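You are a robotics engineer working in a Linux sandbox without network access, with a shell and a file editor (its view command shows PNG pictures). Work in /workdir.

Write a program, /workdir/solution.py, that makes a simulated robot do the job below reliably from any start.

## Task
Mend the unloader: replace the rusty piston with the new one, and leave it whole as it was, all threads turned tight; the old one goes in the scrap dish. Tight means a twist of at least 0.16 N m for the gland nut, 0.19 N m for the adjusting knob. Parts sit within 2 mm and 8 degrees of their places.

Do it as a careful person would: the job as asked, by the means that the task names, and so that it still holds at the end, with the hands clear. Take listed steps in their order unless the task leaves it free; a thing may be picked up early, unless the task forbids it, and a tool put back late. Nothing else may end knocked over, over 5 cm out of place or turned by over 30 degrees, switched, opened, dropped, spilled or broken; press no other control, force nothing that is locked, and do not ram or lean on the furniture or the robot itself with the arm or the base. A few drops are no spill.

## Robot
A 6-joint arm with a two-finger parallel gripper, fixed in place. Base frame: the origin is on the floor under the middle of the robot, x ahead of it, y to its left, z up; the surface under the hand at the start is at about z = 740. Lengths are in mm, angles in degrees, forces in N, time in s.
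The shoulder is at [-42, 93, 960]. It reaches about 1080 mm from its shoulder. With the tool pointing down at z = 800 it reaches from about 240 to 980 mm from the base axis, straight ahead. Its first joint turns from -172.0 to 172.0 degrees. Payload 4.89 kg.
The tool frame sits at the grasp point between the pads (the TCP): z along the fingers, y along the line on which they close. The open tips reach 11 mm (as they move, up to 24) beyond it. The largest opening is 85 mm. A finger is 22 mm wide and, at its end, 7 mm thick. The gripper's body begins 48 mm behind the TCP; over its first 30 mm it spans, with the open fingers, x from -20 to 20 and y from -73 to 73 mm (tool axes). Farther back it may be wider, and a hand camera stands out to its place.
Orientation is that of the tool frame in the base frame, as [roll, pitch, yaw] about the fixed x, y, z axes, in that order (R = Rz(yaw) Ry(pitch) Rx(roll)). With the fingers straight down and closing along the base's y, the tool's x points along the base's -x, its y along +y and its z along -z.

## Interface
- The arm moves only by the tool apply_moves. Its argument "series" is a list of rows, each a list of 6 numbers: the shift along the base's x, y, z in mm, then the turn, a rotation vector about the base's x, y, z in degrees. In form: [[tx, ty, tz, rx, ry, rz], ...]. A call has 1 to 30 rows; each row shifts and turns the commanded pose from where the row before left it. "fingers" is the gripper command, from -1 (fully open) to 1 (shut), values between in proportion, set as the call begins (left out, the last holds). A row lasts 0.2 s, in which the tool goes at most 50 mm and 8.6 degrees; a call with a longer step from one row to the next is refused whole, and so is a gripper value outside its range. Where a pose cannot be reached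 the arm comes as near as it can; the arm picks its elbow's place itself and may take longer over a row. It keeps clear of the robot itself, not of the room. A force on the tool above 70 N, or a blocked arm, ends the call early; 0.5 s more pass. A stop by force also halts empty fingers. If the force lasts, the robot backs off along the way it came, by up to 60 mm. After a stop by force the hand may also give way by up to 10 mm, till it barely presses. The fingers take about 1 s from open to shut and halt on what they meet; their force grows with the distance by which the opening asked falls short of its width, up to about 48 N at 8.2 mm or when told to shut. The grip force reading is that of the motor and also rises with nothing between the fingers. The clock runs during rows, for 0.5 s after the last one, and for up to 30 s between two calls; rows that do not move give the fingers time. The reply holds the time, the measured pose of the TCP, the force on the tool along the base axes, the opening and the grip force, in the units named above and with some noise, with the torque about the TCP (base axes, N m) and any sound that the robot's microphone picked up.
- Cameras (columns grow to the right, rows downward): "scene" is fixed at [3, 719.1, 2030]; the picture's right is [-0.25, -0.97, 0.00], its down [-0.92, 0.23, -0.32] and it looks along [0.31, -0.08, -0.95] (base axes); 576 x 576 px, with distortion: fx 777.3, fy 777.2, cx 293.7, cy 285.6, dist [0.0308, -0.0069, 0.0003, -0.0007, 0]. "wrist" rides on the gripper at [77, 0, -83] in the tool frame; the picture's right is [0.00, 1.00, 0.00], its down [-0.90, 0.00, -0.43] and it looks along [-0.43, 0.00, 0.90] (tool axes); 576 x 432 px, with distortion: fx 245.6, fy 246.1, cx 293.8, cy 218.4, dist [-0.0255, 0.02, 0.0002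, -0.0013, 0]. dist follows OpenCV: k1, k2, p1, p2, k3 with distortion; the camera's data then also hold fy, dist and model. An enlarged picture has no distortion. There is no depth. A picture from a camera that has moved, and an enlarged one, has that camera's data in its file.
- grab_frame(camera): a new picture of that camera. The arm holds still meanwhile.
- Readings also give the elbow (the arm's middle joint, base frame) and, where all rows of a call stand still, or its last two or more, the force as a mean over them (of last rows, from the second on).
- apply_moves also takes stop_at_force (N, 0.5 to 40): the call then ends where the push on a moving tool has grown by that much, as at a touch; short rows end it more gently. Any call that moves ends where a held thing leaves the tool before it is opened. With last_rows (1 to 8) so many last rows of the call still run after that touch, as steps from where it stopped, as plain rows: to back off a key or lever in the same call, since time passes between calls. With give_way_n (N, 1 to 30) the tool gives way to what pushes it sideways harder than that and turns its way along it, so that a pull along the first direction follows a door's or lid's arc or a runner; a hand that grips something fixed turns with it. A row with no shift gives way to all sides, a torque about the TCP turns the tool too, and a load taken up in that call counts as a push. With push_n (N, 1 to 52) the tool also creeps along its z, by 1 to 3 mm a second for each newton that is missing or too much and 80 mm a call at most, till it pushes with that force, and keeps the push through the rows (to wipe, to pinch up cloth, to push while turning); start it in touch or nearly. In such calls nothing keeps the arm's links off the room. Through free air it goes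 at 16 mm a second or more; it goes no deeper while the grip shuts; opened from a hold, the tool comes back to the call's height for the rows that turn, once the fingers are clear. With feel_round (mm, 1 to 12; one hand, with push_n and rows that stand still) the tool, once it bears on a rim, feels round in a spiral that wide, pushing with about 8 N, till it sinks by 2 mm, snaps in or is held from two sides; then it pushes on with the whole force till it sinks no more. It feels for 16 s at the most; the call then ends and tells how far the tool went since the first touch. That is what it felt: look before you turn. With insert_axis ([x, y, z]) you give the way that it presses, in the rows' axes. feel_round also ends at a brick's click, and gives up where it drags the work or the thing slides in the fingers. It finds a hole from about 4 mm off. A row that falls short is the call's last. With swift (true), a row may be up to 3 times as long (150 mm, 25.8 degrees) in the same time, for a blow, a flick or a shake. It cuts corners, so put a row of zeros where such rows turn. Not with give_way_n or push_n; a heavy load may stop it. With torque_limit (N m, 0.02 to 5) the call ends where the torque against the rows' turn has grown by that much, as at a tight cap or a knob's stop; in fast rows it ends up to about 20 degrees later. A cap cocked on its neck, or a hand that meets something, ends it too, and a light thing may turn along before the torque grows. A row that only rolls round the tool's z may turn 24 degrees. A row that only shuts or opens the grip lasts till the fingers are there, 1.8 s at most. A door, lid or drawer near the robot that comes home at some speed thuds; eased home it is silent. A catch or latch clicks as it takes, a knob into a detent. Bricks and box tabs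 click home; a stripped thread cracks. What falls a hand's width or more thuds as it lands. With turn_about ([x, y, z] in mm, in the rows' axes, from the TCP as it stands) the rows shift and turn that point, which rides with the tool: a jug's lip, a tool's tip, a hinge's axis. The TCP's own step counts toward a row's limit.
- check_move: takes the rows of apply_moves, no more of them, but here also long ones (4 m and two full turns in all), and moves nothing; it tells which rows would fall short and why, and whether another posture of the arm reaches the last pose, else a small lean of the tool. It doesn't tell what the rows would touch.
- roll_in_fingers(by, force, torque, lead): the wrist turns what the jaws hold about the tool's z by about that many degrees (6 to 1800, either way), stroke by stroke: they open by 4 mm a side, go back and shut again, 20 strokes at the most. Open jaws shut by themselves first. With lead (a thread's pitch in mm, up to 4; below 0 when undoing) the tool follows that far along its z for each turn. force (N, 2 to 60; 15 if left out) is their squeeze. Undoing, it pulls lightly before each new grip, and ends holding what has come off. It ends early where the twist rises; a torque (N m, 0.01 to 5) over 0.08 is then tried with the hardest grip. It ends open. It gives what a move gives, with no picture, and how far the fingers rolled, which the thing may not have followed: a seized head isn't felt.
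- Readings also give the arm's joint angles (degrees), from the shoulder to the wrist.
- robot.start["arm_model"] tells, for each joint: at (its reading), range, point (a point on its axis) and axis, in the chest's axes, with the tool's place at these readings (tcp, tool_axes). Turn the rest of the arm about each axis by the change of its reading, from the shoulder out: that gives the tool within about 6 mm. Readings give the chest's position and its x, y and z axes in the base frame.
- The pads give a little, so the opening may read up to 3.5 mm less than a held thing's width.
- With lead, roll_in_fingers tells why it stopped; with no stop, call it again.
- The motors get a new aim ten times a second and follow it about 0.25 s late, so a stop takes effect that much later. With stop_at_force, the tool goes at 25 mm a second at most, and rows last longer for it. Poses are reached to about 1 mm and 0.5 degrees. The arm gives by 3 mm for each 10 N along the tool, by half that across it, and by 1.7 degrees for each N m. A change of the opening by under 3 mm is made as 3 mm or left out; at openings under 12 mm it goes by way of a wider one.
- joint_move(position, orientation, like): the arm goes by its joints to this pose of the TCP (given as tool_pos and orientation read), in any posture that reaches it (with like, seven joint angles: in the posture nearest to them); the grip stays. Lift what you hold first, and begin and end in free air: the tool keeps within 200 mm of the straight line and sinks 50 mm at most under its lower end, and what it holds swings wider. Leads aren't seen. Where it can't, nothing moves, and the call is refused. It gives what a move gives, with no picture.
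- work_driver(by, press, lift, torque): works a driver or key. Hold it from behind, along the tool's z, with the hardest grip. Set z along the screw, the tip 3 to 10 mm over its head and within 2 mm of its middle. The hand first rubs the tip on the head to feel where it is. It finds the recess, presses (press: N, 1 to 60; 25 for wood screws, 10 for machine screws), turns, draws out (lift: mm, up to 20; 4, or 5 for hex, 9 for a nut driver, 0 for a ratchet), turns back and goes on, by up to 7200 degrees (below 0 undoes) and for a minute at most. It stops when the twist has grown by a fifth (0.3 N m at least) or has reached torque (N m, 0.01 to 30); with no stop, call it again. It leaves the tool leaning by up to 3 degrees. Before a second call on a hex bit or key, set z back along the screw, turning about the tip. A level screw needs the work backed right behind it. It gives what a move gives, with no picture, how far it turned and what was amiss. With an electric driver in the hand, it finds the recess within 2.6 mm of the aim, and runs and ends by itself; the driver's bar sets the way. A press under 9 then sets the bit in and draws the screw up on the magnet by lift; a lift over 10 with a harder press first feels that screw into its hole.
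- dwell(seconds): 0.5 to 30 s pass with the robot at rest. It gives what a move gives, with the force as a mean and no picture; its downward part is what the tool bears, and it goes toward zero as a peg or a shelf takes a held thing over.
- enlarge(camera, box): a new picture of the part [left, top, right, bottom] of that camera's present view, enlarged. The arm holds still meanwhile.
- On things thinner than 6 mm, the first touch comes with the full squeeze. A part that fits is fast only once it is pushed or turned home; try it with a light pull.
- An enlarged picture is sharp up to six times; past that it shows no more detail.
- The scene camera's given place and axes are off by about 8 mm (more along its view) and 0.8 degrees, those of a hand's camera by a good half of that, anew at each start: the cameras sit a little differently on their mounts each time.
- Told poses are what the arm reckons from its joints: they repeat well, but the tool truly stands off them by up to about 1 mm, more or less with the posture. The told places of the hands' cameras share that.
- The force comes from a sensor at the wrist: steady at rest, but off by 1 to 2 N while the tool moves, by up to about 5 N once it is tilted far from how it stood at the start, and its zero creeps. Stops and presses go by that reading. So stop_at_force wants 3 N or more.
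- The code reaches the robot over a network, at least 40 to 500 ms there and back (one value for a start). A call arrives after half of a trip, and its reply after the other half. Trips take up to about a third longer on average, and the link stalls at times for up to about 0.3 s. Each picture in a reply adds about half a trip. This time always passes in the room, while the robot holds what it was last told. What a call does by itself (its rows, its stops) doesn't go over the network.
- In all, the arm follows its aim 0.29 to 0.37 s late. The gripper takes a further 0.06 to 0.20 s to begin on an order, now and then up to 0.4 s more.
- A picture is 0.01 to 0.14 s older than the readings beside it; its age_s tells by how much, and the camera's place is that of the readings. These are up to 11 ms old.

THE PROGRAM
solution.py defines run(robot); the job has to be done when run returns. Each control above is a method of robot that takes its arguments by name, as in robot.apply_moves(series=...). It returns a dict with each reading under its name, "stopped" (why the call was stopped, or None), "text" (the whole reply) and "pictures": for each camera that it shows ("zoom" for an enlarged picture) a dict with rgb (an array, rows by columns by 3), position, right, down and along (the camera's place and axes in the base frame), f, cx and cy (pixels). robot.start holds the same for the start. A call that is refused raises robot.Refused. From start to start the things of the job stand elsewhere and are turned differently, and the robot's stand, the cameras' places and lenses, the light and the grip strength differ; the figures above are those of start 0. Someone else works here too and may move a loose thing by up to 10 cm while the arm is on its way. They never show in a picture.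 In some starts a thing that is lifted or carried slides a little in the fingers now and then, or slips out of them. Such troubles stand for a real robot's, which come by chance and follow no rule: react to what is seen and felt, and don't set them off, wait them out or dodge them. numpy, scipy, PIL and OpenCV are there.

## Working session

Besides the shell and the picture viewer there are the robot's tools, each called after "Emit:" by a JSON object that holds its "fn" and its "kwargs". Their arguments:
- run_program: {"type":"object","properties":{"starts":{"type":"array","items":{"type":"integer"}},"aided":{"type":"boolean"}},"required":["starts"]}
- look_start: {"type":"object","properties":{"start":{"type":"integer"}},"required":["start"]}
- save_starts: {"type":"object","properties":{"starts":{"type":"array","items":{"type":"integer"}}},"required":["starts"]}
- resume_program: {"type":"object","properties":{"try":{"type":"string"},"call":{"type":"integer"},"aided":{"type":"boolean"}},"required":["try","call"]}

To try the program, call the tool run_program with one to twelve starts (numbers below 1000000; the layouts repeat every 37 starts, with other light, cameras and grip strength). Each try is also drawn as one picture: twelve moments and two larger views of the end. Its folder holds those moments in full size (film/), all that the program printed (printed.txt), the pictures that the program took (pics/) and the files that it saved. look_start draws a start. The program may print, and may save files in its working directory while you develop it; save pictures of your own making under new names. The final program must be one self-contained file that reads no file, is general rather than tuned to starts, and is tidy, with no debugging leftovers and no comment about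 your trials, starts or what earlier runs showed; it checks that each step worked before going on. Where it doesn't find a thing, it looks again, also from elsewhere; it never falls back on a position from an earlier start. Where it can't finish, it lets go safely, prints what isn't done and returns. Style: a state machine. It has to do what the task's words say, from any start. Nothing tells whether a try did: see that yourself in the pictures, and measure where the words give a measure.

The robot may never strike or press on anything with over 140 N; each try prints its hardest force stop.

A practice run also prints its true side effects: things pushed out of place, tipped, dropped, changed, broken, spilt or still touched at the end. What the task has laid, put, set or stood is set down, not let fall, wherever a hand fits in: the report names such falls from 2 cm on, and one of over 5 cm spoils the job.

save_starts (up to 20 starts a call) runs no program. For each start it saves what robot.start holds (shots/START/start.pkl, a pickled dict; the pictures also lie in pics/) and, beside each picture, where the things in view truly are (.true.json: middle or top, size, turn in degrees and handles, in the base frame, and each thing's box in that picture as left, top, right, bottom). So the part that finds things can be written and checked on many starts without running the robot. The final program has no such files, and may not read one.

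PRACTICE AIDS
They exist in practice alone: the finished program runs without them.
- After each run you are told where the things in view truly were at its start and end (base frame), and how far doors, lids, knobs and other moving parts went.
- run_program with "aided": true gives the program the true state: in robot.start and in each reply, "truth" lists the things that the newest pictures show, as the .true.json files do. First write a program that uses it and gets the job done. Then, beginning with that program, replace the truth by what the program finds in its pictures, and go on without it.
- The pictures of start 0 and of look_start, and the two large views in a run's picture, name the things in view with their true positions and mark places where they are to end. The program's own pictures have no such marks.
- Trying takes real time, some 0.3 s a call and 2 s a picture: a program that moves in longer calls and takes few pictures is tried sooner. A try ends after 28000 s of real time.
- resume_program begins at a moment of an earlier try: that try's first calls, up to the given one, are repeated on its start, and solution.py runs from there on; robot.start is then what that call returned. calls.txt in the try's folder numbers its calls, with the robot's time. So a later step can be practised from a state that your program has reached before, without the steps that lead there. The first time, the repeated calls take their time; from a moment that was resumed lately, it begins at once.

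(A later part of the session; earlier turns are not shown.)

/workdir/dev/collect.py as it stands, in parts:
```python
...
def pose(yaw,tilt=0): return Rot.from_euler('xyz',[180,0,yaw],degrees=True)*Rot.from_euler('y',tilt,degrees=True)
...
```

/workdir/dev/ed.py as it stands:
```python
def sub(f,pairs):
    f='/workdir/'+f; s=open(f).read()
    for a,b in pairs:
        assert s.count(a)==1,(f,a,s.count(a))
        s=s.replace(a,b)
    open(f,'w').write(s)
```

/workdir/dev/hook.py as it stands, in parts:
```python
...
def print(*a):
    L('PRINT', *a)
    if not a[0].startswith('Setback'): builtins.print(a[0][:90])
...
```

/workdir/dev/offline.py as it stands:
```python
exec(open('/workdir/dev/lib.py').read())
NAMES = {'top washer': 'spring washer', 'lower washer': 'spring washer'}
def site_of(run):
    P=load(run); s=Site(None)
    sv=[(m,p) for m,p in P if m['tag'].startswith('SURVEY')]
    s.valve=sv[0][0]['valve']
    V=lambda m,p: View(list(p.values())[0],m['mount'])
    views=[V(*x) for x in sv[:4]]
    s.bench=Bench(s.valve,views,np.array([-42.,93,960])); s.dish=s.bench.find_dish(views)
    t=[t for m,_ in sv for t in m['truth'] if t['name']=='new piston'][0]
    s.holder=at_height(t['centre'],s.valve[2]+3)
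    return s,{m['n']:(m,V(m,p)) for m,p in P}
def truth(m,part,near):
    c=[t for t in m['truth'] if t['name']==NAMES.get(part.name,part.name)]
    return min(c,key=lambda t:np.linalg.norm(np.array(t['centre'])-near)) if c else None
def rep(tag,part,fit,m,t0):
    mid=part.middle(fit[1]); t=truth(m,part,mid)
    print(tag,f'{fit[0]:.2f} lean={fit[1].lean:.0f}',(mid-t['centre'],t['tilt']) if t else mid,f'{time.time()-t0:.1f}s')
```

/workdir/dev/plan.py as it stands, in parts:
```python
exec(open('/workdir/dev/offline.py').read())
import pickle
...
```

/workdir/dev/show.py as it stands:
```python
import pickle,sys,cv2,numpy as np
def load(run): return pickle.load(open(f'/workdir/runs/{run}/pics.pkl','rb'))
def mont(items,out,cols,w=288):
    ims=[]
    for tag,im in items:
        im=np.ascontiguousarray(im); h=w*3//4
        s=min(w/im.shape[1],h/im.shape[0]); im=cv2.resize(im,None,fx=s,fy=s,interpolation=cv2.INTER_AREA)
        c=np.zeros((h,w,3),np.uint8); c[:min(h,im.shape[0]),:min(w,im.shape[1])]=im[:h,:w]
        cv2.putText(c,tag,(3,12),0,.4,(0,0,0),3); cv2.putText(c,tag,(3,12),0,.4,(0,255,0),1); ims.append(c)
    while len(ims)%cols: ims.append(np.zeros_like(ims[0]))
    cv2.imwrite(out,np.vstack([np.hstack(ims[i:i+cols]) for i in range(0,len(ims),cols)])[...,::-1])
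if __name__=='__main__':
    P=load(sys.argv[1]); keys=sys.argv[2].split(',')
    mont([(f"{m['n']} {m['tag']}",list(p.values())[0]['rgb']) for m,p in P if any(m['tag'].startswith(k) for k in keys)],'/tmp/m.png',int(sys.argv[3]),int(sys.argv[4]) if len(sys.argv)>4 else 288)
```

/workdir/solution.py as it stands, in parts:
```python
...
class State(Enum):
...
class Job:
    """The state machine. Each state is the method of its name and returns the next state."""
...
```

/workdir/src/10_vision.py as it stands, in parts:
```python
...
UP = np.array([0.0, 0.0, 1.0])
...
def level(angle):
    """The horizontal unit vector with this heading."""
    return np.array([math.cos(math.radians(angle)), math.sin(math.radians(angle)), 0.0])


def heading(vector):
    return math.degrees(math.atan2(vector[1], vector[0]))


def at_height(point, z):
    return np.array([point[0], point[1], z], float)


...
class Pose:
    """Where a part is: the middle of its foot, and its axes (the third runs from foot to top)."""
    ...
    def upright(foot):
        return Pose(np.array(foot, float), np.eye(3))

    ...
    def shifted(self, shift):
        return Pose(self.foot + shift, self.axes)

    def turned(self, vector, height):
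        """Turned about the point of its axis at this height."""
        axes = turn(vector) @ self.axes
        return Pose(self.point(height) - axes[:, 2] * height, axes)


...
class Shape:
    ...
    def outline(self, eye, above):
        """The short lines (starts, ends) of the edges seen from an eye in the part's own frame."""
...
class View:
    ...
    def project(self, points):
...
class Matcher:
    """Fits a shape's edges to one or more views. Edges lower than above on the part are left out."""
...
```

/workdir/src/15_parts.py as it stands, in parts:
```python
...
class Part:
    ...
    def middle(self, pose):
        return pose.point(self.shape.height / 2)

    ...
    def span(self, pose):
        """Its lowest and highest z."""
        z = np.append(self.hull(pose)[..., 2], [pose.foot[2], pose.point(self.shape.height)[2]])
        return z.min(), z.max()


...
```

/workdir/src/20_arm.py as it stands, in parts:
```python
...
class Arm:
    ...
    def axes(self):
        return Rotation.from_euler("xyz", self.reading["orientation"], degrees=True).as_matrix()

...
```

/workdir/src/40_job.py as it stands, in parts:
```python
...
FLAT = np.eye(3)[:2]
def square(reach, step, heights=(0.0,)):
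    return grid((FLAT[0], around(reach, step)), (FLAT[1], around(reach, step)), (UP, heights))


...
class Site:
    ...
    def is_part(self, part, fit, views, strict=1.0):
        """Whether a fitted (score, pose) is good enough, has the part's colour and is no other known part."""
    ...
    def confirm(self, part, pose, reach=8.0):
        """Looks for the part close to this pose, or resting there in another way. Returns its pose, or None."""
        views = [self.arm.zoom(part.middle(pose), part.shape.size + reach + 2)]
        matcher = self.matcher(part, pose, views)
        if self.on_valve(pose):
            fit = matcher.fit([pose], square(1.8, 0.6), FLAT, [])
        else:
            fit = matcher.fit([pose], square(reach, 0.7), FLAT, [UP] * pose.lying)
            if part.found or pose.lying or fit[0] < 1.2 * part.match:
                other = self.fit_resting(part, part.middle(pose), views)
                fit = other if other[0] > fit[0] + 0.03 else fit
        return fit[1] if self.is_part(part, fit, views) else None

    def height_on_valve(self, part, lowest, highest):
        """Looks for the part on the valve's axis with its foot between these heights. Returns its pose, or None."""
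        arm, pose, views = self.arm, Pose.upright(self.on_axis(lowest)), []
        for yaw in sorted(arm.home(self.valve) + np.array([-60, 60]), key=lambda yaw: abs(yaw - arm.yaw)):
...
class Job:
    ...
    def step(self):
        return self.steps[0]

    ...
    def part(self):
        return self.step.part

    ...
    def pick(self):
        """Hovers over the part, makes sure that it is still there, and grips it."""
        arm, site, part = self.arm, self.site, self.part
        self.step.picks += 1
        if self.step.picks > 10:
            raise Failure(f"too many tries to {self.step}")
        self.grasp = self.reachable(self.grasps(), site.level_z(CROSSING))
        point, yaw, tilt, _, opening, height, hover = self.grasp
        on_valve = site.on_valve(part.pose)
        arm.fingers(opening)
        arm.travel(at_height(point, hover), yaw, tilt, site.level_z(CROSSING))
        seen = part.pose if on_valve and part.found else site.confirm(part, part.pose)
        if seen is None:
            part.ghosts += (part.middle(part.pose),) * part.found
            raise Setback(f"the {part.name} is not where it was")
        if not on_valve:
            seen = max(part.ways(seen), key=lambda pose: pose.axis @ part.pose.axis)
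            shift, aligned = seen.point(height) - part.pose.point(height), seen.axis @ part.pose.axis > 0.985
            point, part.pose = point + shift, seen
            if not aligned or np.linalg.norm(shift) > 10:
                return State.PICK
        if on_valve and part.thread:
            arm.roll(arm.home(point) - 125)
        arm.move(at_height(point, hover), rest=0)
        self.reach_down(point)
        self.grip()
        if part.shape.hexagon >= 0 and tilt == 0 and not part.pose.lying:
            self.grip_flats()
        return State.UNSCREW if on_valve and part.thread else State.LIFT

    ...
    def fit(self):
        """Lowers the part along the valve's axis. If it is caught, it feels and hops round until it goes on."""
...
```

```bash
cd /workdir && cat src/10_vision.py
```

```text
"""Mends the unloader valve: strips it, scraps the rusty piston, fits the new one and rebuilds it.

Lengths are in mm and angles in degrees. Heights of the valve's parts count from the bench top.
"""
import copy
import itertools
import math
from dataclasses import dataclass
from enum import Enum, auto
from typing import NamedTuple

import cv2
import numpy as np
from scipy.optimize import least_squares, minimize
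from scipy.spatial.transform import Rotation

UP = np.array([0.0, 0.0, 1.0])


# ---------------------------------------------------------------------------------- geometry

def wrap(angle):
    return (angle + 180.0) % 360.0 - 180.0


def level(angle):
    """The horizontal unit vector with this heading."""
    return np.array([math.cos(math.radians(angle)), math.sin(math.radians(angle)), 0.0])


def heading(vector):
    return math.degrees(math.atan2(vector[1], vector[0]))


def at_height(point, z):
    return np.array([point[0], point[1], z], float)


def apart(a, b):
    """Horizontal distance between points."""
    return np.linalg.norm(np.asarray(a)[..., :2] - np.asarray(b)[..., :2], axis=-1)


def turn(vector):
    return Rotation.from_rotvec(vector, degrees=True).as_matrix()


def grid(*axes):
    """All sums of offsets along the given (direction, offsets) axes."""
    return np.array([sum(steps) for steps in itertools.product(
        *[np.outer(offsets, direction) for direction, offsets in axes])])


def around(reach, step):
    count = round(reach / step)
    return np.arange(-count, count + 1) * float(step)


@dataclass
class Pose:
    """Where a part is: the middle of its foot, and its axes (the third runs from foot to top)."""
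    foot: np.ndarray
    axes: np.ndarray

    @staticmethod
    def upright(foot):
        return Pose(np.array(foot, float), np.eye(3))

    @property
    def axis(self):
        return self.axes[:, 2]

    @property
    def lean(self):
        return math.degrees(math.acos(np.clip(self.axis[2], -1.0, 1.0)))

    @property
    def lying(self):
        return 12 < self.lean < 168

    def point(self, height):
        return self.foot + self.axis * height

    def shifted(self, shift):
        return Pose(self.foot + shift, self.axes)

    def turned(self, vector, height):
        """Turned about the point of its axis at this height."""
        axes = turn(vector) @ self.axes
        return Pose(self.point(height) - axes[:, 2] * height, axes)


@dataclass
class Shape:
    """A turned part: (bottom, top, radius) segments less their chamfers, of which one may be a hexagon,
    a bore right through, and (height, radius) rings that show on it. A coil fills its outline only roughly."""
    height: float
    segments: tuple
    bore: float = 0.0
    rings: tuple = ()
    hexagon: int = -1
    coil: bool = False

    @property
    def radius(self):
        return max(segment[2] for segment in self.segments)

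    @property
    def size(self):
        return math.hypot(self.height / 2, self.radius)

    def contains(self, points):
        radial, z = np.hypot(points[..., 0], points[..., 1]), points[..., 2]
        inside = np.zeros(z.shape, bool)
        for i, (low, high, radius) in enumerate(self.segments):
            if i == self.hexagon:
                phase = np.arctan2(points[..., 1], points[..., 0]) % (math.pi / 3) - math.pi / 6
                radius = radius * math.cos(math.pi / 6) / np.cos(phase)
            inside |= (z > low + 0.05) & (z < high - 0.05) & (radial < radius - 0.15)
        return inside & (radial > self.bore + 0.15 if self.bore else True)

    def outline(self, eye, above):
        """The short lines (starts, ends) of the edges seen from an eye in the part's own frame."""
        def loop(z, radius, corners):
            angles = np.linspace(0, 2 * math.pi, corners + 1)
            return np.column_stack([radius * np.cos(angles), radius * np.sin(angles), np.full(corners + 1, z)])

        def split(a, b):
            return np.linspace(a, b, 2 + int(np.linalg.norm(b - a) / 3))

        lines = [loop(z, radius, 24) for z, radius in self.rings]
        if self.bore:
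            lines += [loop(z, self.bore, 18) for z in (self.segments[0][0], self.segments[-1][1])]
        for i, (low, high, radius) in enumerate(self.segments):
            if i == self.hexagon:
                bottom, top = loop(low, radius, 6), loop(high, radius, 6)
                for k in range(6):
                    lines += [split(bottom[k], bottom[k + 1]), split(top[k], top[k + 1]), split(bottom[k], top[k])]
                continue
            lines += [loop(z, radius, int(12 + 1.5 * radius)) for z in (low, high)]
            if math.hypot(eye[0], eye[1]) > radius:
                spread = math.degrees(math.acos(radius / math.hypot(eye[0], eye[1])))
                for side in (-1, 1):
                    rim = level(heading(eye) + side * spread) * radius
                    lines.append(split(rim + UP * low, rim + UP * high))
        starts, ends = np.vstack([line[:-1] for line in lines]), np.vstack([line[1:] for line in lines])
        sight = (eye - starts) / np.linalg.norm(eye - starts, axis=1)[:, None]
        path = starts[:, None] + sight[:, None] * np.geomspace(0.6, 2 * self.size, 22)[:, None]
        seen = ~self.contains(path).any(axis=1) & (starts[:, 2] >= above)
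        return starts[seen], ends[seen]


# ---------------------------------------------------------------------------------- pictures

class View:
    """A picture with its camera; mount is the camera's error (shift, turn) in its own axes."""

    def __init__(self, picture, mount=(0.0,) * 6):
        self.rgb = np.asarray(picture["rgb"], np.float32)
        told = Rotation.from_matrix(np.column_stack([picture[k] for k in ("right", "down", "along")])).as_matrix()
        self.eye = np.array(picture["position"], float) + told @ np.array(mount[:3])
        self.axes = told @ turn(mount[3:])
        self.focal = np.array([picture["f"], picture.get("fy", picture["f"])], float)
        self.centre = np.array([picture["cx"], picture["cy"]], float)
        self.dist = np.array(picture.get("dist", np.zeros(5)), float)
        self.fields = {}

    def project(self, points):
        local = (np.asarray(points) - self.eye) @ self.axes
        xy = local[..., :2] / np.maximum(local[..., 2:], 1.0)
        if self.dist.any():
            k1, k2, p1, p2, k3 = self.dist
            x, y = xy[..., 0], xy[..., 1]
            r2 = np.minimum(x * x + y * y, 4.0)
            gain = 1 + r2 * (k1 + r2 * (k2 + r2 * k3))
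            xy = np.stack([x * gain + 2 * p1 * x * y + p2 * (r2 + 2 * x * x),
                           y * gain + 2 * p2 * x * y + p1 * (r2 + 2 * y * y)], axis=-1)
        return xy * self.focal + self.centre

    def rays(self, pixels):
        xy = (np.asarray(pixels, float).reshape(-1, 1, 2) - self.centre) / self.focal
        xy = cv2.undistortPoints(xy, np.eye(3), self.dist)[:, 0]
        return np.column_stack([xy, np.ones(len(xy))]) @ self.axes.T

    def on_plane(self, pixels, z):
        rays = self.rays(pixels)
        return self.eye + rays * ((z - self.eye[2]) / rays[:, 2:])

    def scale(self, point):
        """Pixels to the millimetre at this point."""
        return self.focal[0] / max((point - self.eye) @ self.axes[:, 2], 1.0)

    def sample(self, image, points):
        """An image of this view at a 2-D array of points; zero outside the picture."""
        pixels = self.project(points).astype(np.float32)
        return cv2.remap(image, pixels[..., 0], pixels[..., 1], cv2.INTER_LINEAR)

    def cover(self, hulls):
        """A mask of the pixels that these groups of points enclose."""
        mask = np.zeros(self.rgb.shape[:2], np.uint8)
        for points in hulls:
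            cv2.fillConvexPoly(mask, cv2.convexHull(self.project(points).astype(np.int32)), 1)
        return mask

    def tint(self, blur=1.0):
        """Per pixel: log brightness, redness and blueness. The last two hardly change in shadow."""
        logs = np.log(cv2.GaussianBlur(self.rgb, (0, 0), blur) + 4.0)
        return np.dstack([logs[..., 1], logs[..., 0] - logs[..., 1], logs[..., 2] - logs[..., 1]])

    def painted(self, mask):
        """This view with only a mask in it."""
        view = copy.copy(self)
        view.rgb, view.fields = np.dstack([mask * np.float32(24)] * 3), {}
        return view

    def edges(self, blur):
        """Sharp edges as (cos, sin) of twice their normal's angle, spread over blur pixels."""
        if not self.fields:
            logs = np.log(cv2.GaussianBlur(self.rgb, (0, 0), 1.3) + 16.0)
            gx, gy = (cv2.Sobel(logs, cv2.CV_32F, *order, scale=0.125) for order in ((1, 0), (0, 1)))
            field = np.dstack([(gx * gx - gy * gy).sum(axis=2), 2 * (gx * gy).sum(axis=2)])
            strength = np.sqrt(np.linalg.norm(field, axis=2, keepdims=True)) + 1e-6
            self.fields[0] = field / (strength * (strength + 0.04))
        blur = max(0.5, round(2 * blur) / 2)
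        if blur not in self.fields:
            narrow, wide = (cv2.GaussianBlur(self.fields[0], (0, 0), s) for s in (blur, 2 * blur + 6))
            self.fields[blur] = (narrow - wide) * math.hypot(1.0, blur / 2.5)
        return self.fields[blur]


class Matcher:
    """Fits a shape's edges to one or more views. Edges lower than above on the part are left out."""

    def __init__(self, views, shape, above=-1.0):
        self.views, self.shape, self.above = views, shape, above

    def scores(self, pose, shifts, blur):
        total = np.zeros(len(shifts))
        for view in self.views:
            starts, ends = (pose.foot + p @ pose.axes.T
                            for p in self.shape.outline((view.eye - pose.foot) @ pose.axes, self.above))
            dx, dy = (view.project(ends) - view.project(starts)).T
            length = np.hypot(dx, dy) + 1e-6
            normals = np.column_stack([dy * dy - dx * dx, -2 * dx * dy]) / (length * length.sum())[:, None]
            field = view.edges(blur * view.scale(pose.point(self.shape.height / 2)))
            total += np.einsum("spk,pk->s", view.sample(field, (starts + ends) / 2 + shifts[:, None]), normals)
        return total / len(self.views)

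    def scan(self, poses, shifts, blur):
        """The best shift of each pose, best first."""
        found = []
        for pose in poses:
            scores = self.scores(pose, shifts, blur)
            found.append((scores.max(), pose.shifted(shifts[scores.argmax()])))
        return [pose for _, pose in sorted(found, key=lambda item: -item[0])]

    def polish(self, pose, slides, turns, blur):
        """Climbs to the best fit along the given directions and about the given axes: (score, pose)."""
        slides, turns = np.reshape(slides, (-1, 3)), np.reshape(turns, (-1, 3))
        degrees = math.degrees(1.0 / self.shape.size)

        def moved(x):
            spin = x[len(slides):] @ turns * degrees
            return pose.shifted(x[:len(slides)] @ slides).turned(spin, self.shape.height / 2)

        x = np.zeros(len(slides) + len(turns))
        for width in (blur, 0.6 if self.shape.coil else 0.15):
            result = minimize(lambda v: -self.scores(moved(v), np.zeros((1, 3)), width)[0], x, method="Nelder-Mead",
                              options={"initial_simplex": np.vstack([x, x + np.eye(len(x)) * (width + 0.2)]),
                                       "xatol": width / 4, "fatol": 1.0, "maxfev": 40 * len(x)})
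            x = result.x
        return -result.fun, moved(x)

    def spins(self, pose, step):
        """The pose at each turn about its own axis that makes a difference."""
        angles = np.arange(0, 60, step) if self.shape.hexagon >= 0 else [0]
        return [pose.turned(pose.axis * angle, 0) for angle in angles]

    def fit(self, poses, shifts, slides, turns, blur=0.6, keep=3):
        """Scans the poses and shifts, then polishes the best few: (score, pose)."""
        best = self.scan([spun for pose in poses for spun in self.spins(pose, 12)], shifts, blur)[:keep]
        own = self.shape.hexagon >= 0 and len(turns) < 3
        return max((self.polish(pose, slides, list(turns) + [pose.axis] * own, blur) for pose in best),
                   key=lambda item: item[0])
```

```bash
cd /workdir && cat dev/lib.py && cat > /tmp/v84.py <<'E'
exec(open('/workdir/dev/offline.py').read())
s,P=site_of('032_start84')
nut=s.stack[-1]
ims=[]
for n in (377,382,419,461):
    m,v=P[n]
    t=truth(m,nut,np.array([482,-332,755.]))
    print(n,t)
    place=np.array(t['centre'],float)
    # two hypotheses
    home=heading(np.array([-42.,93,960])-place)
    row=[]
    for sgn in (1,-1):
        st=Pose.upright(at_height(place,s.valve[2])).turned(level(home+90)*90*sgn,9.5)
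        st=st.shifted(UP*(s.valve[2]-nut.span(st)[0]))
        f=Matcher([v],nut.shape).fit([st],square(10,0.7),FLAT,[UP])
        print('  ',sgn,f'{f[0]:.2f}',f[1].axis,nut.middle(f[1])-place)
        im=np.ascontiguousarray(v.rgb.astype(np.uint8))
        a,b=(f[1].foot+p@f[1].axes.T for p in nut.shape.outline((v.eye-f[1].foot)@f[1].axes,-1))
        for x,y in zip(v.project(a),v.project(b)): cv2.line(im,tuple(x.astype(int)),tuple(y.astype(int)),(255,0,0),1)
        row.append(cv2.resize(im,(380,380*im.shape[0]//im.shape[1])))
    ims.append(np.vstack(row))
from PIL import Image
Image.fromarray(np.hstack(ims)).save('/tmp/v84.png')
E
python3 /tmp/v84.py
```

```text
import glob,json,sys,time
for f in sorted(glob.glob('/workdir/src/[0-9]*.py')): exec(open(f).read())
sys.path.insert(0,'/workdir/dev')
from show import *
np.set_printoptions(precision=2,suppress=True,linewidth=170)
def draw(v,sh,pose,above=-1,col=(0,255,0),im=None):
    im=v.rgb.astype(np.uint8).copy() if im is None else im
    a,b=(v.project(pose.foot+p@pose.axes.T) for p in sh.outline((v.eye-pose.foot)@pose.axes,above))
    for p in (a+b)/2: cv2.circle(im,(int(round(p[0]*4)),int(round(p[1]*4))),7,col,-1,cv2.LINE_AA,2)
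    return im
377 {'name': 'gland nut', 'centre': [483.0, -333.0, 756.0], 'size': [27.0, 31.0, 19.0], 'yaw': -128.0, 'tilt': 90, 'foot_top_z': [740.0, 771.0]}
   1 0.39 [-0.79  0.62  0.  ] [ 5.03 -4.11 -0.4 ]
   -1 0.30 [ 0.79 -0.62 -0.  ] [ 0.85 -0.8  -0.4 ]
382 {'name': 'gland nut', 'centre': [483.0, -333.0, 756.0], 'size': [27.0, 31.0, 19.0], 'yaw': -128.0, 'tilt': 90, 'foot_top_z': [740.0, 771.0]}
   1 0.38 [-0.79  0.62  0.  ] [ 4.89 -3.96 -0.4 ]
   -1 0.27 [ 0.77 -0.64 -0.  ] [ 0.65 -0.5  -0.4 ]
419 {'name': 'gland nut', 'centre': [478.0, -339.0, 754.0], 'size': [27.0, 31.0, 19.0], 'yaw': -130.0, 'tilt': 90, 'foot_top_z': [733.0, 774.0]}
   1 0.32 [-0.78  0.62 -0.  ] [ 2.7  -1.56  1.6 ]
   -1 0.25 [ 0.76 -0.64  0.  ] [-1.27  1.49  1.6 ]
461 {'name': 'gland nut', 'centre': [482.0, -333.0, 754.0], 'size': [27.0, 31.0, 19.0], 'yaw': -128.0, 'tilt': 90, 'foot_top_z': [733.0, 774.0]}
   1 0.29 [-0.79  0.61 -0.  ] [ 2.86 -1.77  1.6 ]
   -1 0.24 [ 0.79 -0.62 -0.  ] [-1.07  1.2   1.6 ]
```

View /tmp/v84.png

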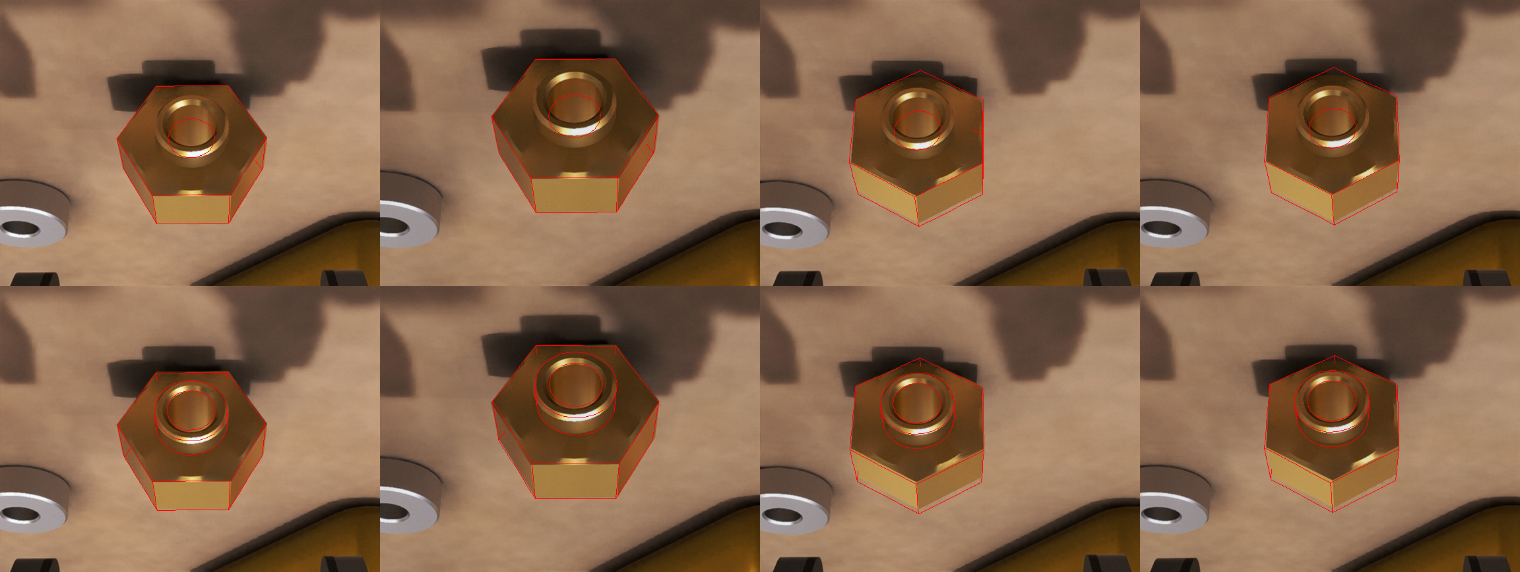

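```bash
cd /workdir && python3 - <<'E'
exec(open('dev/ed.py').read())
sub('src/40_job.py',[
('''        """Looks for the part close to this pose, or resting there in another way. Returns its pose, or None."""
''','''        """Looks for the part close to this pose, or resting there in another way. Returns its pose, or None.
        One view does not tell the ends of a nut on its side apart, so that keeps the direction it had."""
'''),
('''                fit = other if other[0] > fit[0] + 0.03 else fit
        return fit[1] if self.is_part(part, fit, views) else None
''','''                fit = other if other[0] > fit[0] + 0.03 else fit
        if not self.is_part(part, fit, views):
            return None
        reversed_nut = part.shape.hexagon >= 0 and pose.lying and fit[1].axis @ pose.axis < -0.7
        return fit[1].turned(UP * 180, part.grip) if reversed_nut else fit[1]
'''),
('self.step.picks > 10','self.step.picks > 14'),
])
E
for r in runs/032_start*; do echo $r $(grep '^==' $r/log.txt | tail -1); done; cat dev/drop.py dev/mkdrop.py dev/lay.py
```

```text
runs/032_start74 == WITHDRAW n=502 t=1053.3
runs/032_start76 == WITHDRAW n=504 t=1013.7
runs/032_start77 == WITHDRAW n=501 t=1190.2
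runs/032_start79 == WITHDRAW n=546 t=1188.7
runs/032_start83 == WITHDRAW n=512 t=1131.5
runs/032_start84 == WITHDRAW fit the gland nut n=545 t=1164.4
runs/032_start86 == WITHDRAW n=542 t=1242.5
runs/032_start90 == WITHDRAW n=510 t=1049.8
runs/032_start91 == WITHDRAW n=504 t=1159.3
runs/032_start93 == WITHDRAW n=505 t=1061.9

_plan = {}
_follow = Arm.follow
def _dropping(self, path, **o):
    job = SPY.job
    if job is not None and self.load and job.steps:
        if not _plan:
            rng = np.random.default_rng(int(abs(SPY.start['tool_pos'][0]) * 10) + 4)
            for i in range(12): _plan[i] = (i in [0, 1, 2, 3, 4, 5, 6, 7, 8, 9, 10, 11] and rng.random() < 0.55, 'LIFT' if rng.random() < 0.65 else 'GOAL', rng.uniform(0.5, 1.0))
        i = 12 - len(job.steps); on, when, frac = _plan[i]
        if on and len(path) > 3 and (SPY.state == 'LIFT') == (when == 'LIFT') and ('stop_at_force' not in o or when == 'LIFT'):
            _plan[i] = (False, when, frac)
            _follow(self, path[:max(1, int(frac * (len(path) - 1)))])
            w, self.load = self.load, None
            self.fingers(min(85, w + 14)); self.fingers(max(0, w - 10))
            L('DROP', job.step, when, self.position - job.site.valve)
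            raise Setback('it slipped out of the fingers')
    return _follow(self, path, **o)
Arm.follow = _dropping
import sys
# mkdrop.py salt p [steps...]
salt,p=sys.argv[1:3]; steps=[int(s) for s in sys.argv[3:]] or list(range(12))
open('/workdir/dev/drop.py','w').write(f'''
_plan = {{}}
_follow = Arm.follow
def _dropping(self, path, **o):
    job = SPY.job
    if job is not None and self.load and job.steps:
        if not _plan:
            rng = np.random.default_rng(int(abs(SPY.start['tool_pos'][0]) * 10) + {salt})
            for i in range(12): _plan[i] = (i in {steps} and rng.random() < {p}, 'LIFT' if rng.random() < 0.65 else 'GOAL', rng.uniform(0.5, 1.0))
        i = 12 - len(job.steps); on, when, frac = _plan[i]
        if on and len(path) > 3 and (SPY.state == 'LIFT') == (when == 'LIFT') and ('stop_at_force' not in o or when == 'LIFT'):
            _plan[i] = (False, when, frac)
            _follow(self, path[:max(1, int(frac * (len(path) - 1)))])
            w, self.load = self.load, None
            self.fingers(min(85, w + 14)); self.fingers(max(0, w - 10))
            L('DROP', job.step, when, self.position - job.site.valve)
            raise Setback('it slipped out of the fingers')
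    return _follow(self, path, **o)
Arm.follow = _dropping
''')
_laid, _ended = set(), set()
def _victim(self):
    return self.steps and self.step.goal is State.FIT and self.part.name in ('gland nut', 'valve spring', 'lower washer') and self.part.name not in _laid
_ct = Job.carry_tilt
def _carry_tilt(self, lean):
    return (55.0, 0.0) if SPY.state == 'PARK' and _victim(self) else _ct(self, lean)
Job.carry_tilt = _carry_tilt
_park = Job.park
def _p(self):
    n, v = self.part.name, _victim(self)
    r = _park(self)
    if v: _laid.add(n)
    return r
Job.park = _p
_holds = Job.holds
def _h(self, pose):
    h = list(_holds(self, pose))
    if _victim(self): return [x for x in h if x[1] == -35]
    e = [x for x in h if x[3] != self.part.width]
    return e if e and self.part.name not in _ended else h
Job.holds = _h
_lift = Job.lift
def _l(self):
    if self.endways: _ended.add(self.part.name); L('ENDWAYS')
    return _lift(self)
Job.lift = _l
```

```bash
cd /workdir && cat src/20_arm.py src/30_scene.py
```

```text
# ---------------------------------------------------------------------------------- the arm

TILTS = (-35.0, 55.0)   # tilts at which camera and hand stay off the bench
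WRIST_BACK = 242.0      # from the TCP back to the wrist
WRIST_OUT = 100.0       # from the forearm's end out to the wrist
WRIST_ASIDE = 134.0     # from the arm's plane to the wrist
ARM_LENGTH = 810.0      # upper arm and forearm, not quite stretched


class Setback(Exception):
    """A step went wrong in a way that calls for another try."""


class Failure(Exception):
    """The job cannot go on."""


def attitude(yaw, tilt=0.0):
    """Tool axes: fingers down, camera towards the heading yaw; a tilt swings the fingers that way."""
    return turn(UP * yaw) @ turn([180.0, 0.0, 0.0]) @ turn([0.0, tilt, 0.0])


def fingertip(opening):
    """How far the fingertips reach beyond the TCP."""
    return float(np.interp(opening, (0, 26, 50, 70, 85), (23.8, 23.6, 21.3, 16.6, 10.5)))


def finger_depth(opening, tilt):
    """How far the lowest corner of the fingers is under the TCP."""
    return fingertip(opening) * math.cos(math.radians(tilt)) + 11 * abs(math.sin(math.radians(tilt)))


def hand_balls(opening):
    """The fingers and the rest of the hand as (x, y, z, radius) balls in the tool frame."""
    tip, half = fingertip(opening), opening / 2
    side = [(x, half + 3.5, tip - back, 3.5) for x in (-7.5, 0, 7.5) for back in (3.5, 11, 19)]
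    side += [(x, half + 9, tip - 28, 9) for x in (-4, 4)] + [(0, half + 15, tip - 45, 14)]
    rest = [(0, half / 2 + 37, -36, 17), (0, 55, -56, 19), (0, 22, -70, 24)]
    body = [(0, 0, z, 42) for z in (-95, -130, -170)] + [(77, 0, -90, 30), (50, 0, -105, 25), (0, 0, -WRIST_BACK, 62)]

    def both(balls):
        return [(x, sign * y, z, radius) for x, y, z, radius in balls for sign in (-1, 1)]
    return np.array(both(side)), np.array(both(rest) + body)


class Arm:
    """Turns goals into rows. It keeps the commanded pose, from which the rows count."""

    def __init__(self, robot):
        self.robot, self.reading = robot, robot.start
        start = robot.start
        chest_axes = np.array(start["chest axes"]).T
        self.shoulder = np.array(start["chest position"]) + chest_axes @ start["arm_model"]["point"][0]
        self.aim, self.aim_axes = self.position, self.axes
        self.yaw, self.tilt = self.near_home(self.aim, heading(self.axes[:, 0])), 0.0
        self.load = None        # width of what is being carried
        self.mount = np.zeros(6)
        self.lens = start["pictures"]["wrist"]
        told = View(self.lens)
        self.camera = (self.axes.T @ (told.eye - self.position), self.axes.T @ told.axes)

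    @property
    def position(self):
        return np.array(self.reading["tool_pos"], float)

    @property
    def axes(self):
        return Rotation.from_euler("xyz", self.reading["orientation"], degrees=True).as_matrix()

    @property
    def opening(self):
        return self.reading["gripper_width"]

    def home(self, point):
        """The yaw that has the camera towards the robot, and the last joint in the middle of its range."""
        return heading(point - self.shoulder) + 180.0

    def near_home(self, point, yaw):
        return self.home(point) + wrap(yaw - self.home(point))

    def overreach(self, point, axes):
        """How much too far out this pose is; below zero if there is reach to spare."""
        wrist = point - axes[:, 2] * WRIST_BACK
        pitch = math.atan2(-axes[:, 2] @ level(self.home(wrist)), -axes[2, 2])
        out = math.sqrt(max(apart(wrist, self.shoulder) ** 2 - WRIST_ASIDE ** 2, 0)) - WRIST_OUT * math.cos(pitch)
        up = wrist[2] - self.shoulder[2] - WRIST_OUT * math.sin(pitch)
        return out - math.sqrt(max(ARM_LENGTH ** 2 - up ** 2, 0))

    def stretch(self, point, axes):
        """By how much this pose is beyond easy reach."""
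        return max(0.0, self.overreach(point, axes) + 35, 260 - apart(point - axes[:, 2] * WRIST_BACK, self.shoulder))

    def drawn_in(self, waypoint):
        """The waypoint, moved towards the robot as far as it takes to reach it."""
        point = np.array(waypoint[:3])
        excess = max(0.0, self.overreach(point, attitude(*waypoint[3:])))
        return np.array([*(point + level(self.home(point)) * excess), *waypoint[3:]])

    def rows(self, path):
        """Rows through these (x, y, z, yaw, tilt) waypoints."""
        poses = [(self.aim, self.aim_axes)] + [(point[:3], attitude(*point[3:])) for point in path]
        return [[*map(float, p - p0), *map(float, Rotation.from_matrix(r @ r0.T).as_rotvec(degrees=True))]
                for (p0, r0), (p, r) in zip(poses, poses[1:])]

    def follow(self, path, **options):
        """Runs through the waypoints. Returns False if the arm was stopped on the way."""
        for first in range(0, len(path), 30):
            chunk, start = np.array(path[first:first + 30]), self.aim
            self.reading = self.robot.apply_moves(series=self.rows(chunk), **options)
            short = "out of reach" in self.reading["text"]
            stopped = short or self.reading["stopped"]
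            if not stopped:
                self.aim, (self.yaw, self.tilt) = chunk[-1, :3], chunk[-1, 3:]
                self.aim_axes = attitude(self.yaw, self.tilt)
            elif "stop_at_force" in options and not short and "measured" not in stopped:
                way = (chunk[-1, :3] - start) / max(np.linalg.norm(chunk[-1, :3] - start), 1e-6)
                self.aim = start + way * ((self.position - start) @ way)
                self.aim_axes = attitude(self.yaw, self.tilt)
            else:
                self.aim, self.aim_axes = self.position, self.axes
                middle = (self.yaw + chunk[-1, 3]) / 2
                self.yaw = middle + wrap(heading(self.axes[:, 1]) + 90 - middle)
                self.tilt = math.degrees(math.atan2(self.axes[:, 2] @ level(self.yaw), -self.axes[2, 2]))
            if self.load and self.opening < self.load - 5:
                self.load = None
                raise Setback("it slipped out of the fingers")
            if stopped:
                return False
        return True

    def move(self, to=None, yaw=None, tilt=None, step=30.0, spin=8.0, rest=1, **options):
        """A straight move in rows of at most step mm and spin degrees, and rest rows at its end."""
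        start = np.array([*self.aim, self.yaw, self.tilt])
        end = np.array([*(self.aim if to is None else to), self.yaw if yaw is None else yaw,
                        self.tilt if tilt is None else tilt])
        count = math.ceil(max(1, np.linalg.norm((end - start)[:3]) / step, np.linalg.norm((end - start)[3:]) / spin))
        return self.follow([*np.linspace(start, end, count + 1)[1:], *[end] * rest], **options)

    def rise(self, by, **options):
        return self.move(self.aim + UP * by, **options)

    def climb(self, z, step=30.0, **options):
        """Rises to this z, if it is lower, as straight as the arm's reach allows."""
        heights = np.linspace(self.aim[2], z, 1 + math.ceil(max(z - self.aim[2], 0) / step))[1:]
        path = [self.drawn_in([*self.aim[:2], height, self.yaw, self.tilt]) for height in heights]
        return self.follow(path + path[-1:], **options)

    def roll(self, yaw, by=0.0, spin=20.0, **options):
        """Turns the upright tool about its own axis, rising by so much meanwhile."""
        if abs(self.tilt) > 1.5:
            self.move(tilt=0.0, rest=0)
        return self.move(self.aim + UP * by, yaw, 0.0, spin=spin, **options)

    def fingers(self, opening):
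        self.move(fingers=float(np.clip(1 - opening / 42.5, -1, 1)))

    def route(self, to, yaw, tilt, height):
        """Waypoints to a pose: up to the height, round the robot's base, and down."""
        def polar(point, z, *angles):
            return np.array([self.home(point), apart(point, self.shoulder), z, *angles])

        corners = [polar(self.aim, z, self.yaw, self.tilt) for z in (self.aim[2], max(self.aim[2], height))]
        corners += [polar(to, z, yaw, tilt) for z in (max(to[2], height), to[2])]
        path = []
        for a, b in zip(corners, corners[1:]):
            length = math.hypot(math.radians(b[0] - a[0]) * max(a[1], b[1]), *(b - a)[1:3])
            count = math.ceil(max(length / 33, np.linalg.norm((b - a)[3:]) / 7.5) - 0.01)
            path += [self.drawn_in([*(self.shoulder - level(home) * radius)[:2], *rest])
                     for home, radius, *rest in np.linspace(a, b, count + 1)[1:]]
        return path + [np.array([*to, yaw, tilt])]

    def can_reach(self, to, yaw, tilt, height):
        if self.overreach(to, attitude(yaw, tilt)) > 5:
            return False
        path = self.route(to, yaw, tilt, height)
        path = path[::-1][::math.ceil(len(path) / 30)][::-1]
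        return not self.robot.check_move(series=self.rows(path)).get("would fall short")

    def travel(self, to, yaw, tilt, height):
        """Goes to a pose, crossing at this height or more and coming down with care."""
        low = to[2] < height - 1
        above = self.drawn_in([*to[:2], height, yaw, tilt])[:3] if low else to
        there = self.follow(self.route(above, yaw, tilt, height))
        if there and low:
            there = self.move(to, step=5.0, stop_at_force=10)
        if not there or np.linalg.norm(self.position - to) > 6:
            raise Setback("the arm did not get where it was sent")
        self.aim = self.aim + 0.3 * (self.position - self.aim)
        drift = Rotation.from_matrix(self.axes @ self.aim_axes.T).as_rotvec(degrees=True)
        self.aim_axes = turn(0.3 * drift) @ self.aim_axes

    def touch(self, z, force=3.0, slow=5.0, beyond=6.0):
        """Sinks towards a contact expected at this z of the TCP. Returns True once something is felt."""
        if self.aim[2] > z + slow + 1:
            if not self.move(at_height(self.aim, z + slow), step=4.0, rest=0, stop_at_force=force + 2):
                return True
        return not self.move(at_height(self.aim, min(z, self.aim[2]) - beyond), step=1.2, rest=0, stop_at_force=force)

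    def press(self, z, force, beyond=6.0):
        """Like touch, but pushes again for as long as that gets it further. Returns True if it is held up."""
        last = math.inf
        while last - self.position[2] > 0.8:
            last = self.position[2]
            if not self.touch(z, force, 4.0, beyond):
                return False
        return True

    def feel_round(self):
        """Pushes down on a rim and feels round for the hole in it."""
        self.move(rest=4, push_n=8, feel_round=3, insert_axis=[0, 0, -1])
        self.aim = self.position

    def frame(self):
        return View(self.robot.grab_frame(camera="wrist")["pictures"]["wrist"], self.mount)

    def zoom_picture(self, point, half):
        """An enlarged wrist picture that covers half mm each way round this point."""
        right, down, along = (self.axes @ self.camera[1]).T
        view = View({**self.lens, "position": self.position + self.axes @ self.camera[0],
                     "right": right, "down": down, "along": along}, self.mount)
        size = np.array(view.rgb.shape[1::-1], float)
        box = size * np.clip(2 * half * view.scale(point) / size[1], 1 / 6, 1)
        corner = np.clip(view.project(point) - box / 2, 0, size - box)
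        return self.robot.enlarge(camera="wrist", box=[int(v) for v in (*corner, *(corner + box))])["pictures"]["zoom"]

    def zoom(self, point, half):
        return View(self.zoom_picture(point, half), self.mount)


# ---------------------------------------------------------------------------------- the knob's disc

def red_discs(view):
    """The red discs with a dark ring round them, each as its rim in pixels."""
    rgb = cv2.GaussianBlur(view.rgb, (0, 0), 0.7)
    redness = (rgb[..., 0] - rgb[..., 1:].max(axis=2)) / (rgb[..., 0] + 20)
    angles = np.linspace(0, 2 * math.pi, 48, endpoint=False)
    rims = []
    for contour in cv2.findContours((redness > 0.38).astype(np.uint8), cv2.RETR_LIST, cv2.CHAIN_APPROX_NONE)[0]:
        if cv2.contourArea(contour) < 30 or len(contour) < 12:
            continue
        centre, (a, b), angle = cv2.fitEllipse(contour)
        if min(a, b) < 0.5 * max(a, b) or abs(cv2.contourArea(contour) / (math.pi * a * b / 4) - 1) > 0.12:
            continue
        spokes = np.column_stack([(a + 1) * np.cos(angles), (b + 1) * np.sin(angles)]) @ turn(UP * angle)[:2, :2].T / 2
        steps = np.linspace(0.6, 1.4, 81)
        pixels = (centre + spokes[:, None] * steps[:, None]).astype(np.float32)
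        seen = cv2.remap(rgb, pixels[..., 0], pixels[..., 1], cv2.INTER_LINEAR)
        red = seen[..., 0] - seen[..., 1]
        inner, outer = red[:, :20].mean(axis=1, keepdims=True), red[:, -10:].mean(axis=1, keepdims=True)
        ring = seen[:, -5:, 0].mean(axis=1) / seen[:, :20, 0].mean(axis=1)
        if np.percentile(ring, 75) < 0.7:
            reach = steps[0] + 0.01 * (np.clip((red - outer) / np.maximum(inner - outer, 1), 0, 1) > 0.5).sum(axis=1)
            rims.append(centre + spokes * (reach[:, None] - 0.005))
    return rims


def disc_place(view, rim):
    """Where a level disc of the knob's size would be if it made this rim, and how unround it would be."""
    points = view.on_plane(rim, view.eye[2] - 100.0)
    centre = points.mean(axis=0)
    radii = apart(points, centre)
    return view.eye + (centre - view.eye) * DISC_RADIUS / radii.mean(), radii.std() / radii.mean()


def calibrate(pictures, rims, disc):
    """The wrist camera's mount error, the disc's place at the given height, and the misfit in mm."""
    def misfit(x):
        errors = [apart(View(picture, x[:6]).on_plane(rim, disc[2]), x[6:]) - DISC_RADIUS
                  for picture, rim in zip(pictures, rims)]
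        return np.concatenate(errors + [x[:3] / 10, x[3:6]])

    result = least_squares(misfit, [0.0] * 6 + list(disc[:2]), loss="soft_l1", f_scale=0.5, diff_step=1e-6)
    return result.x[:6], at_height(result.x[6:], disc[2]), np.abs(result.fun[:-6]).mean()


# ---------------------------------------------------------------------------------- the bench

def kernel(inner, outer):
    """Rewards a filled inner mask and a void in the rest of the outer one."""
    band = outer & ~inner
    return (inner / inner.sum() - band / band.sum()).astype(np.float32)


class Bench:
    """A map of the bench top round the valve, made from the survey's views."""

    CELL = 2.0
    REACH = 440.0

    def __init__(self, valve, views, shoulder):
        self.valve, self.z = valve, valve[2]
        x, y = np.meshgrid(around(self.REACH, self.CELL), around(self.REACH, self.CELL))
        self.cells = valve + np.dstack([x, y, np.zeros_like(x)])
        self.colour = np.zeros(3)
        near = (np.hypot(x, y) > 80) & (np.hypot(x, y) < 170)
        tints = np.vstack([self.chart(view)[near] for view in views])
        tints = tints[tints[:, 0] > 3.5]
        self.colour = np.median(tints, axis=0)
        for _ in range(3):
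            self.colour = np.median(tints[np.linalg.norm((tints - self.colour)[:, 1:], axis=1) < 0.1], axis=0)
        self.before = [self.chart(view, 8) for view in views]
        charts = [self.chart(view) for view in views]
        bare = np.any([self.bare(chart) for chart in charts], axis=0).astype(np.uint8)
        bare = cv2.morphologyEx(cv2.medianBlur(bare, 5), cv2.MORPH_OPEN, np.ones((7, 7), np.uint8))
        patches = cv2.connectedComponents(bare)[1]
        self.free = (np.isin(patches, patches[near]) & (patches > 0)).astype(np.uint8)
        self.cards = self.find_cards(charts, shoulder)

    def chart(self, view, height=0.0):
        """A view's tint against the bench's, cell by cell at this height."""
        return view.sample(view.tint(), self.cells + UP * height) - self.colour.astype(np.float32)

    @staticmethod
    def visible(chart):
        """Neither outside the picture nor behind the black hand."""
        return cv2.erode((chart[..., 0] > -1.15).astype(np.uint8), np.ones((3, 3), np.uint8)) > 0

    @staticmethod
    def bare(tint):
        return (np.linalg.norm(tint[..., 1:], axis=-1) < 0.13) & (tint[..., 0] > -1.25)

    def mean(self, charts, values):
        """The mean of one value per chart, over the charts that show each cell."""
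        seen = np.array([self.visible(chart) for chart in charts])
        return ((seen * np.array(values)).sum(axis=0) / np.maximum(seen.sum(axis=0), 1)).astype(np.float32)

    def depth(self):
        """Each cell's distance from the bare bench."""
        return cv2.distanceTransform(1 - self.free, cv2.DIST_L2, 5) * self.CELL

    def find_cards(self, charts, shoulder):
        """Points where leaflets stand tall: well inside the wide white patches, but for the floor by the robot."""
        white = self.mean(charts, [(chart[..., 0] > 0.1) & (chart[..., 2] > 0.08) for chart in charts])
        count, patches = cv2.connectedComponents((self.depth() > 30).astype(np.uint8))
        floor = patches.flat[np.where(patches > 0, apart(self.cells, shoulder), math.inf).argmin()]
        cards = [i for i in range(1, count) if i != floor and white[patches == i].mean() > 0.55]
        return self.cells[::7, ::7][np.isin(patches[::7, ::7], cards)]

    def room(self):
        """Each cell's distance from all that is not bare bench."""
        return cv2.distanceTransform(np.pad(self.free, 1), cv2.DIST_L2, 5)[1:-1, 1:-1] * self.CELL

    def block(self, point, radius):
        self.free[apart(self.cells, point) < radius] = 0

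    def clutter(self):
        """Points along the edges of all that is not bare bench."""
        edge = (self.free == 0) & (cv2.dilate(self.free, np.ones((9, 9), np.uint8)) > 0)
        return self.cells[::4, ::4][edge[::4, ::4]]

    def offsets(self, reach):
        return np.meshgrid(around(reach, self.CELL), around(reach, self.CELL))

    def peaks(self, image, least, spacing, count):
        """The places of the highest peaks of a map."""
        image, found = image.copy(), []
        while len(found) < count and image.max() > least:
            found.append(self.cells[np.unravel_index(image.argmax(), image.shape)])
            image[apart(self.cells, found[-1]) < spacing] = 0
        return found

    def find_dish(self, views):
        """The middle and heading of the yellow scrap dish, or None."""
        charts = [self.chart(view, 0.75 * DISH_RIM) for view in views]
        yellow = self.mean(charts, [np.where(chart[..., 2] < -0.3, 0.5, -0.5) for chart in charts])
        x, y = self.offsets(DISH_HALF[0] + 34)
        best = (0.55, None)
        for angle in range(0, 180, 3):
            c, s, _ = level(angle)
            beyond = np.maximum(abs(x * c + y * s) - DISH_HALF[0], abs(y * c - x * s) - DISH_HALF[1])
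            fit = cv2.filter2D(yellow, -1, kernel(beyond < 1, beyond < 15), borderType=cv2.BORDER_CONSTANT)
            if fit.max() > best[0]:
                best = (fit.max(), (self.cells[np.unravel_index(fit.argmax(), fit.shape)], angle))
        return best[1]

    def grey_blocks(self, views):
        """Places that look like the new piston's holder."""
        charts = [self.chart(view, 0.7 * HOLDER_TOP) for view in views]
        grey = self.mean(charts, [(chart[..., 2] > 0.13) & (chart[..., 2] < 0.5) for chart in charts])
        radius = np.hypot(*self.offsets(50))
        return self.peaks(cv2.filter2D(grey, -1, kernel(radius < 20, (radius < 20) | (abs(radius - 42) < 8))),
                          0.1, 40, 6)

    def changes(self, views, known, radius, dish):
        """Places of about this radius that changed since the survey, whose poses these views repeat.
        The known things, each given by points round it, are left out."""
        values, window = [], np.ones((3, 3), np.uint8)
        for view, before in zip(views, self.before):
            now = self.chart(view, 8)
            now -= np.median((now - before)[self.bare(before) & self.visible(before)], axis=0)
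            change = np.maximum(0, np.maximum(now - cv2.dilate(before, window), cv2.erode(before, window) - now))
            value = (np.clip((np.linalg.norm(change[..., 1:], axis=2) - 0.03) / 0.12, 0, 1)
                     + 0.4 * np.clip(change[..., 0] - 0.15, 0, 1))
            hidden = view.sample(cv2.dilate(view.cover(known), np.ones((7, 7), np.uint8)), self.cells + UP * 8)
            values.append(value * (hidden == 0))
        change = cv2.GaussianBlur(self.mean(self.before, values), (0, 0), 0.7 * radius / self.CELL)
        open_to_parts = (self.depth() < 25) | (apart(self.cells, self.valve) < 90) | (apart(self.cells, dish) < 90)
        return self.peaks(change * open_to_parts, 0.015, 25 + radius, 6)
```

```bash
cd /workdir && cat > dev/flip.py <<'E'
_n = [0]
def _victim(self):
    return self.steps and self.step.goal is State.FIT and self.part.name == 'gland nut' and _n[0] < 2
_ct = Job.carry_tilt
def _carry_tilt(self, lean):
    if _victim(self) and SPY.state == 'PARK': return (55.0, 0.0)
    if _victim(self) and SPY.state == 'LIFT': return (55.0, 1.0)
    return _ct(self, lean)
Job.carry_tilt = _carry_tilt
_park = Job.park
def _p(self):
    v = _victim(self)
    r = _park(self)
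    if v: _n[0] += 1
    return r
Job.park = _p
_holds = Job.holds
def _h(self, pose):
    h = list(_holds(self, pose))
    if _victim(self): return [x for x in h if x[1] == -35 and x[3] == self.part.width and (not pose.lying or pose.axis @ level(x[0]) < 0)]
    return h
Job.holds = _h
E
cat dev/build.sh; bash dev/build.sh dev dev/flip.py; python3 -c "import ast;ast.parse(open('solution.py').read())"
```

```text
#!/bin/bash
# build.sh final | dev [extra.py]
cd /workdir; cat src/[0-9]*.py > solution.py
if [ "$1" != final ]; then python3 - "$2" <<'P'
import sys
h=open('dev/hook.py').read()
open('solution.py','a').write(h.replace('#EXTRA',open(sys.argv[1]).read() if sys.argv[1] else ''))
P
fi
python3 -c "import ast;ast.parse(open('solution.py').read())" && wc -l solution.py
1814 solution.py
```

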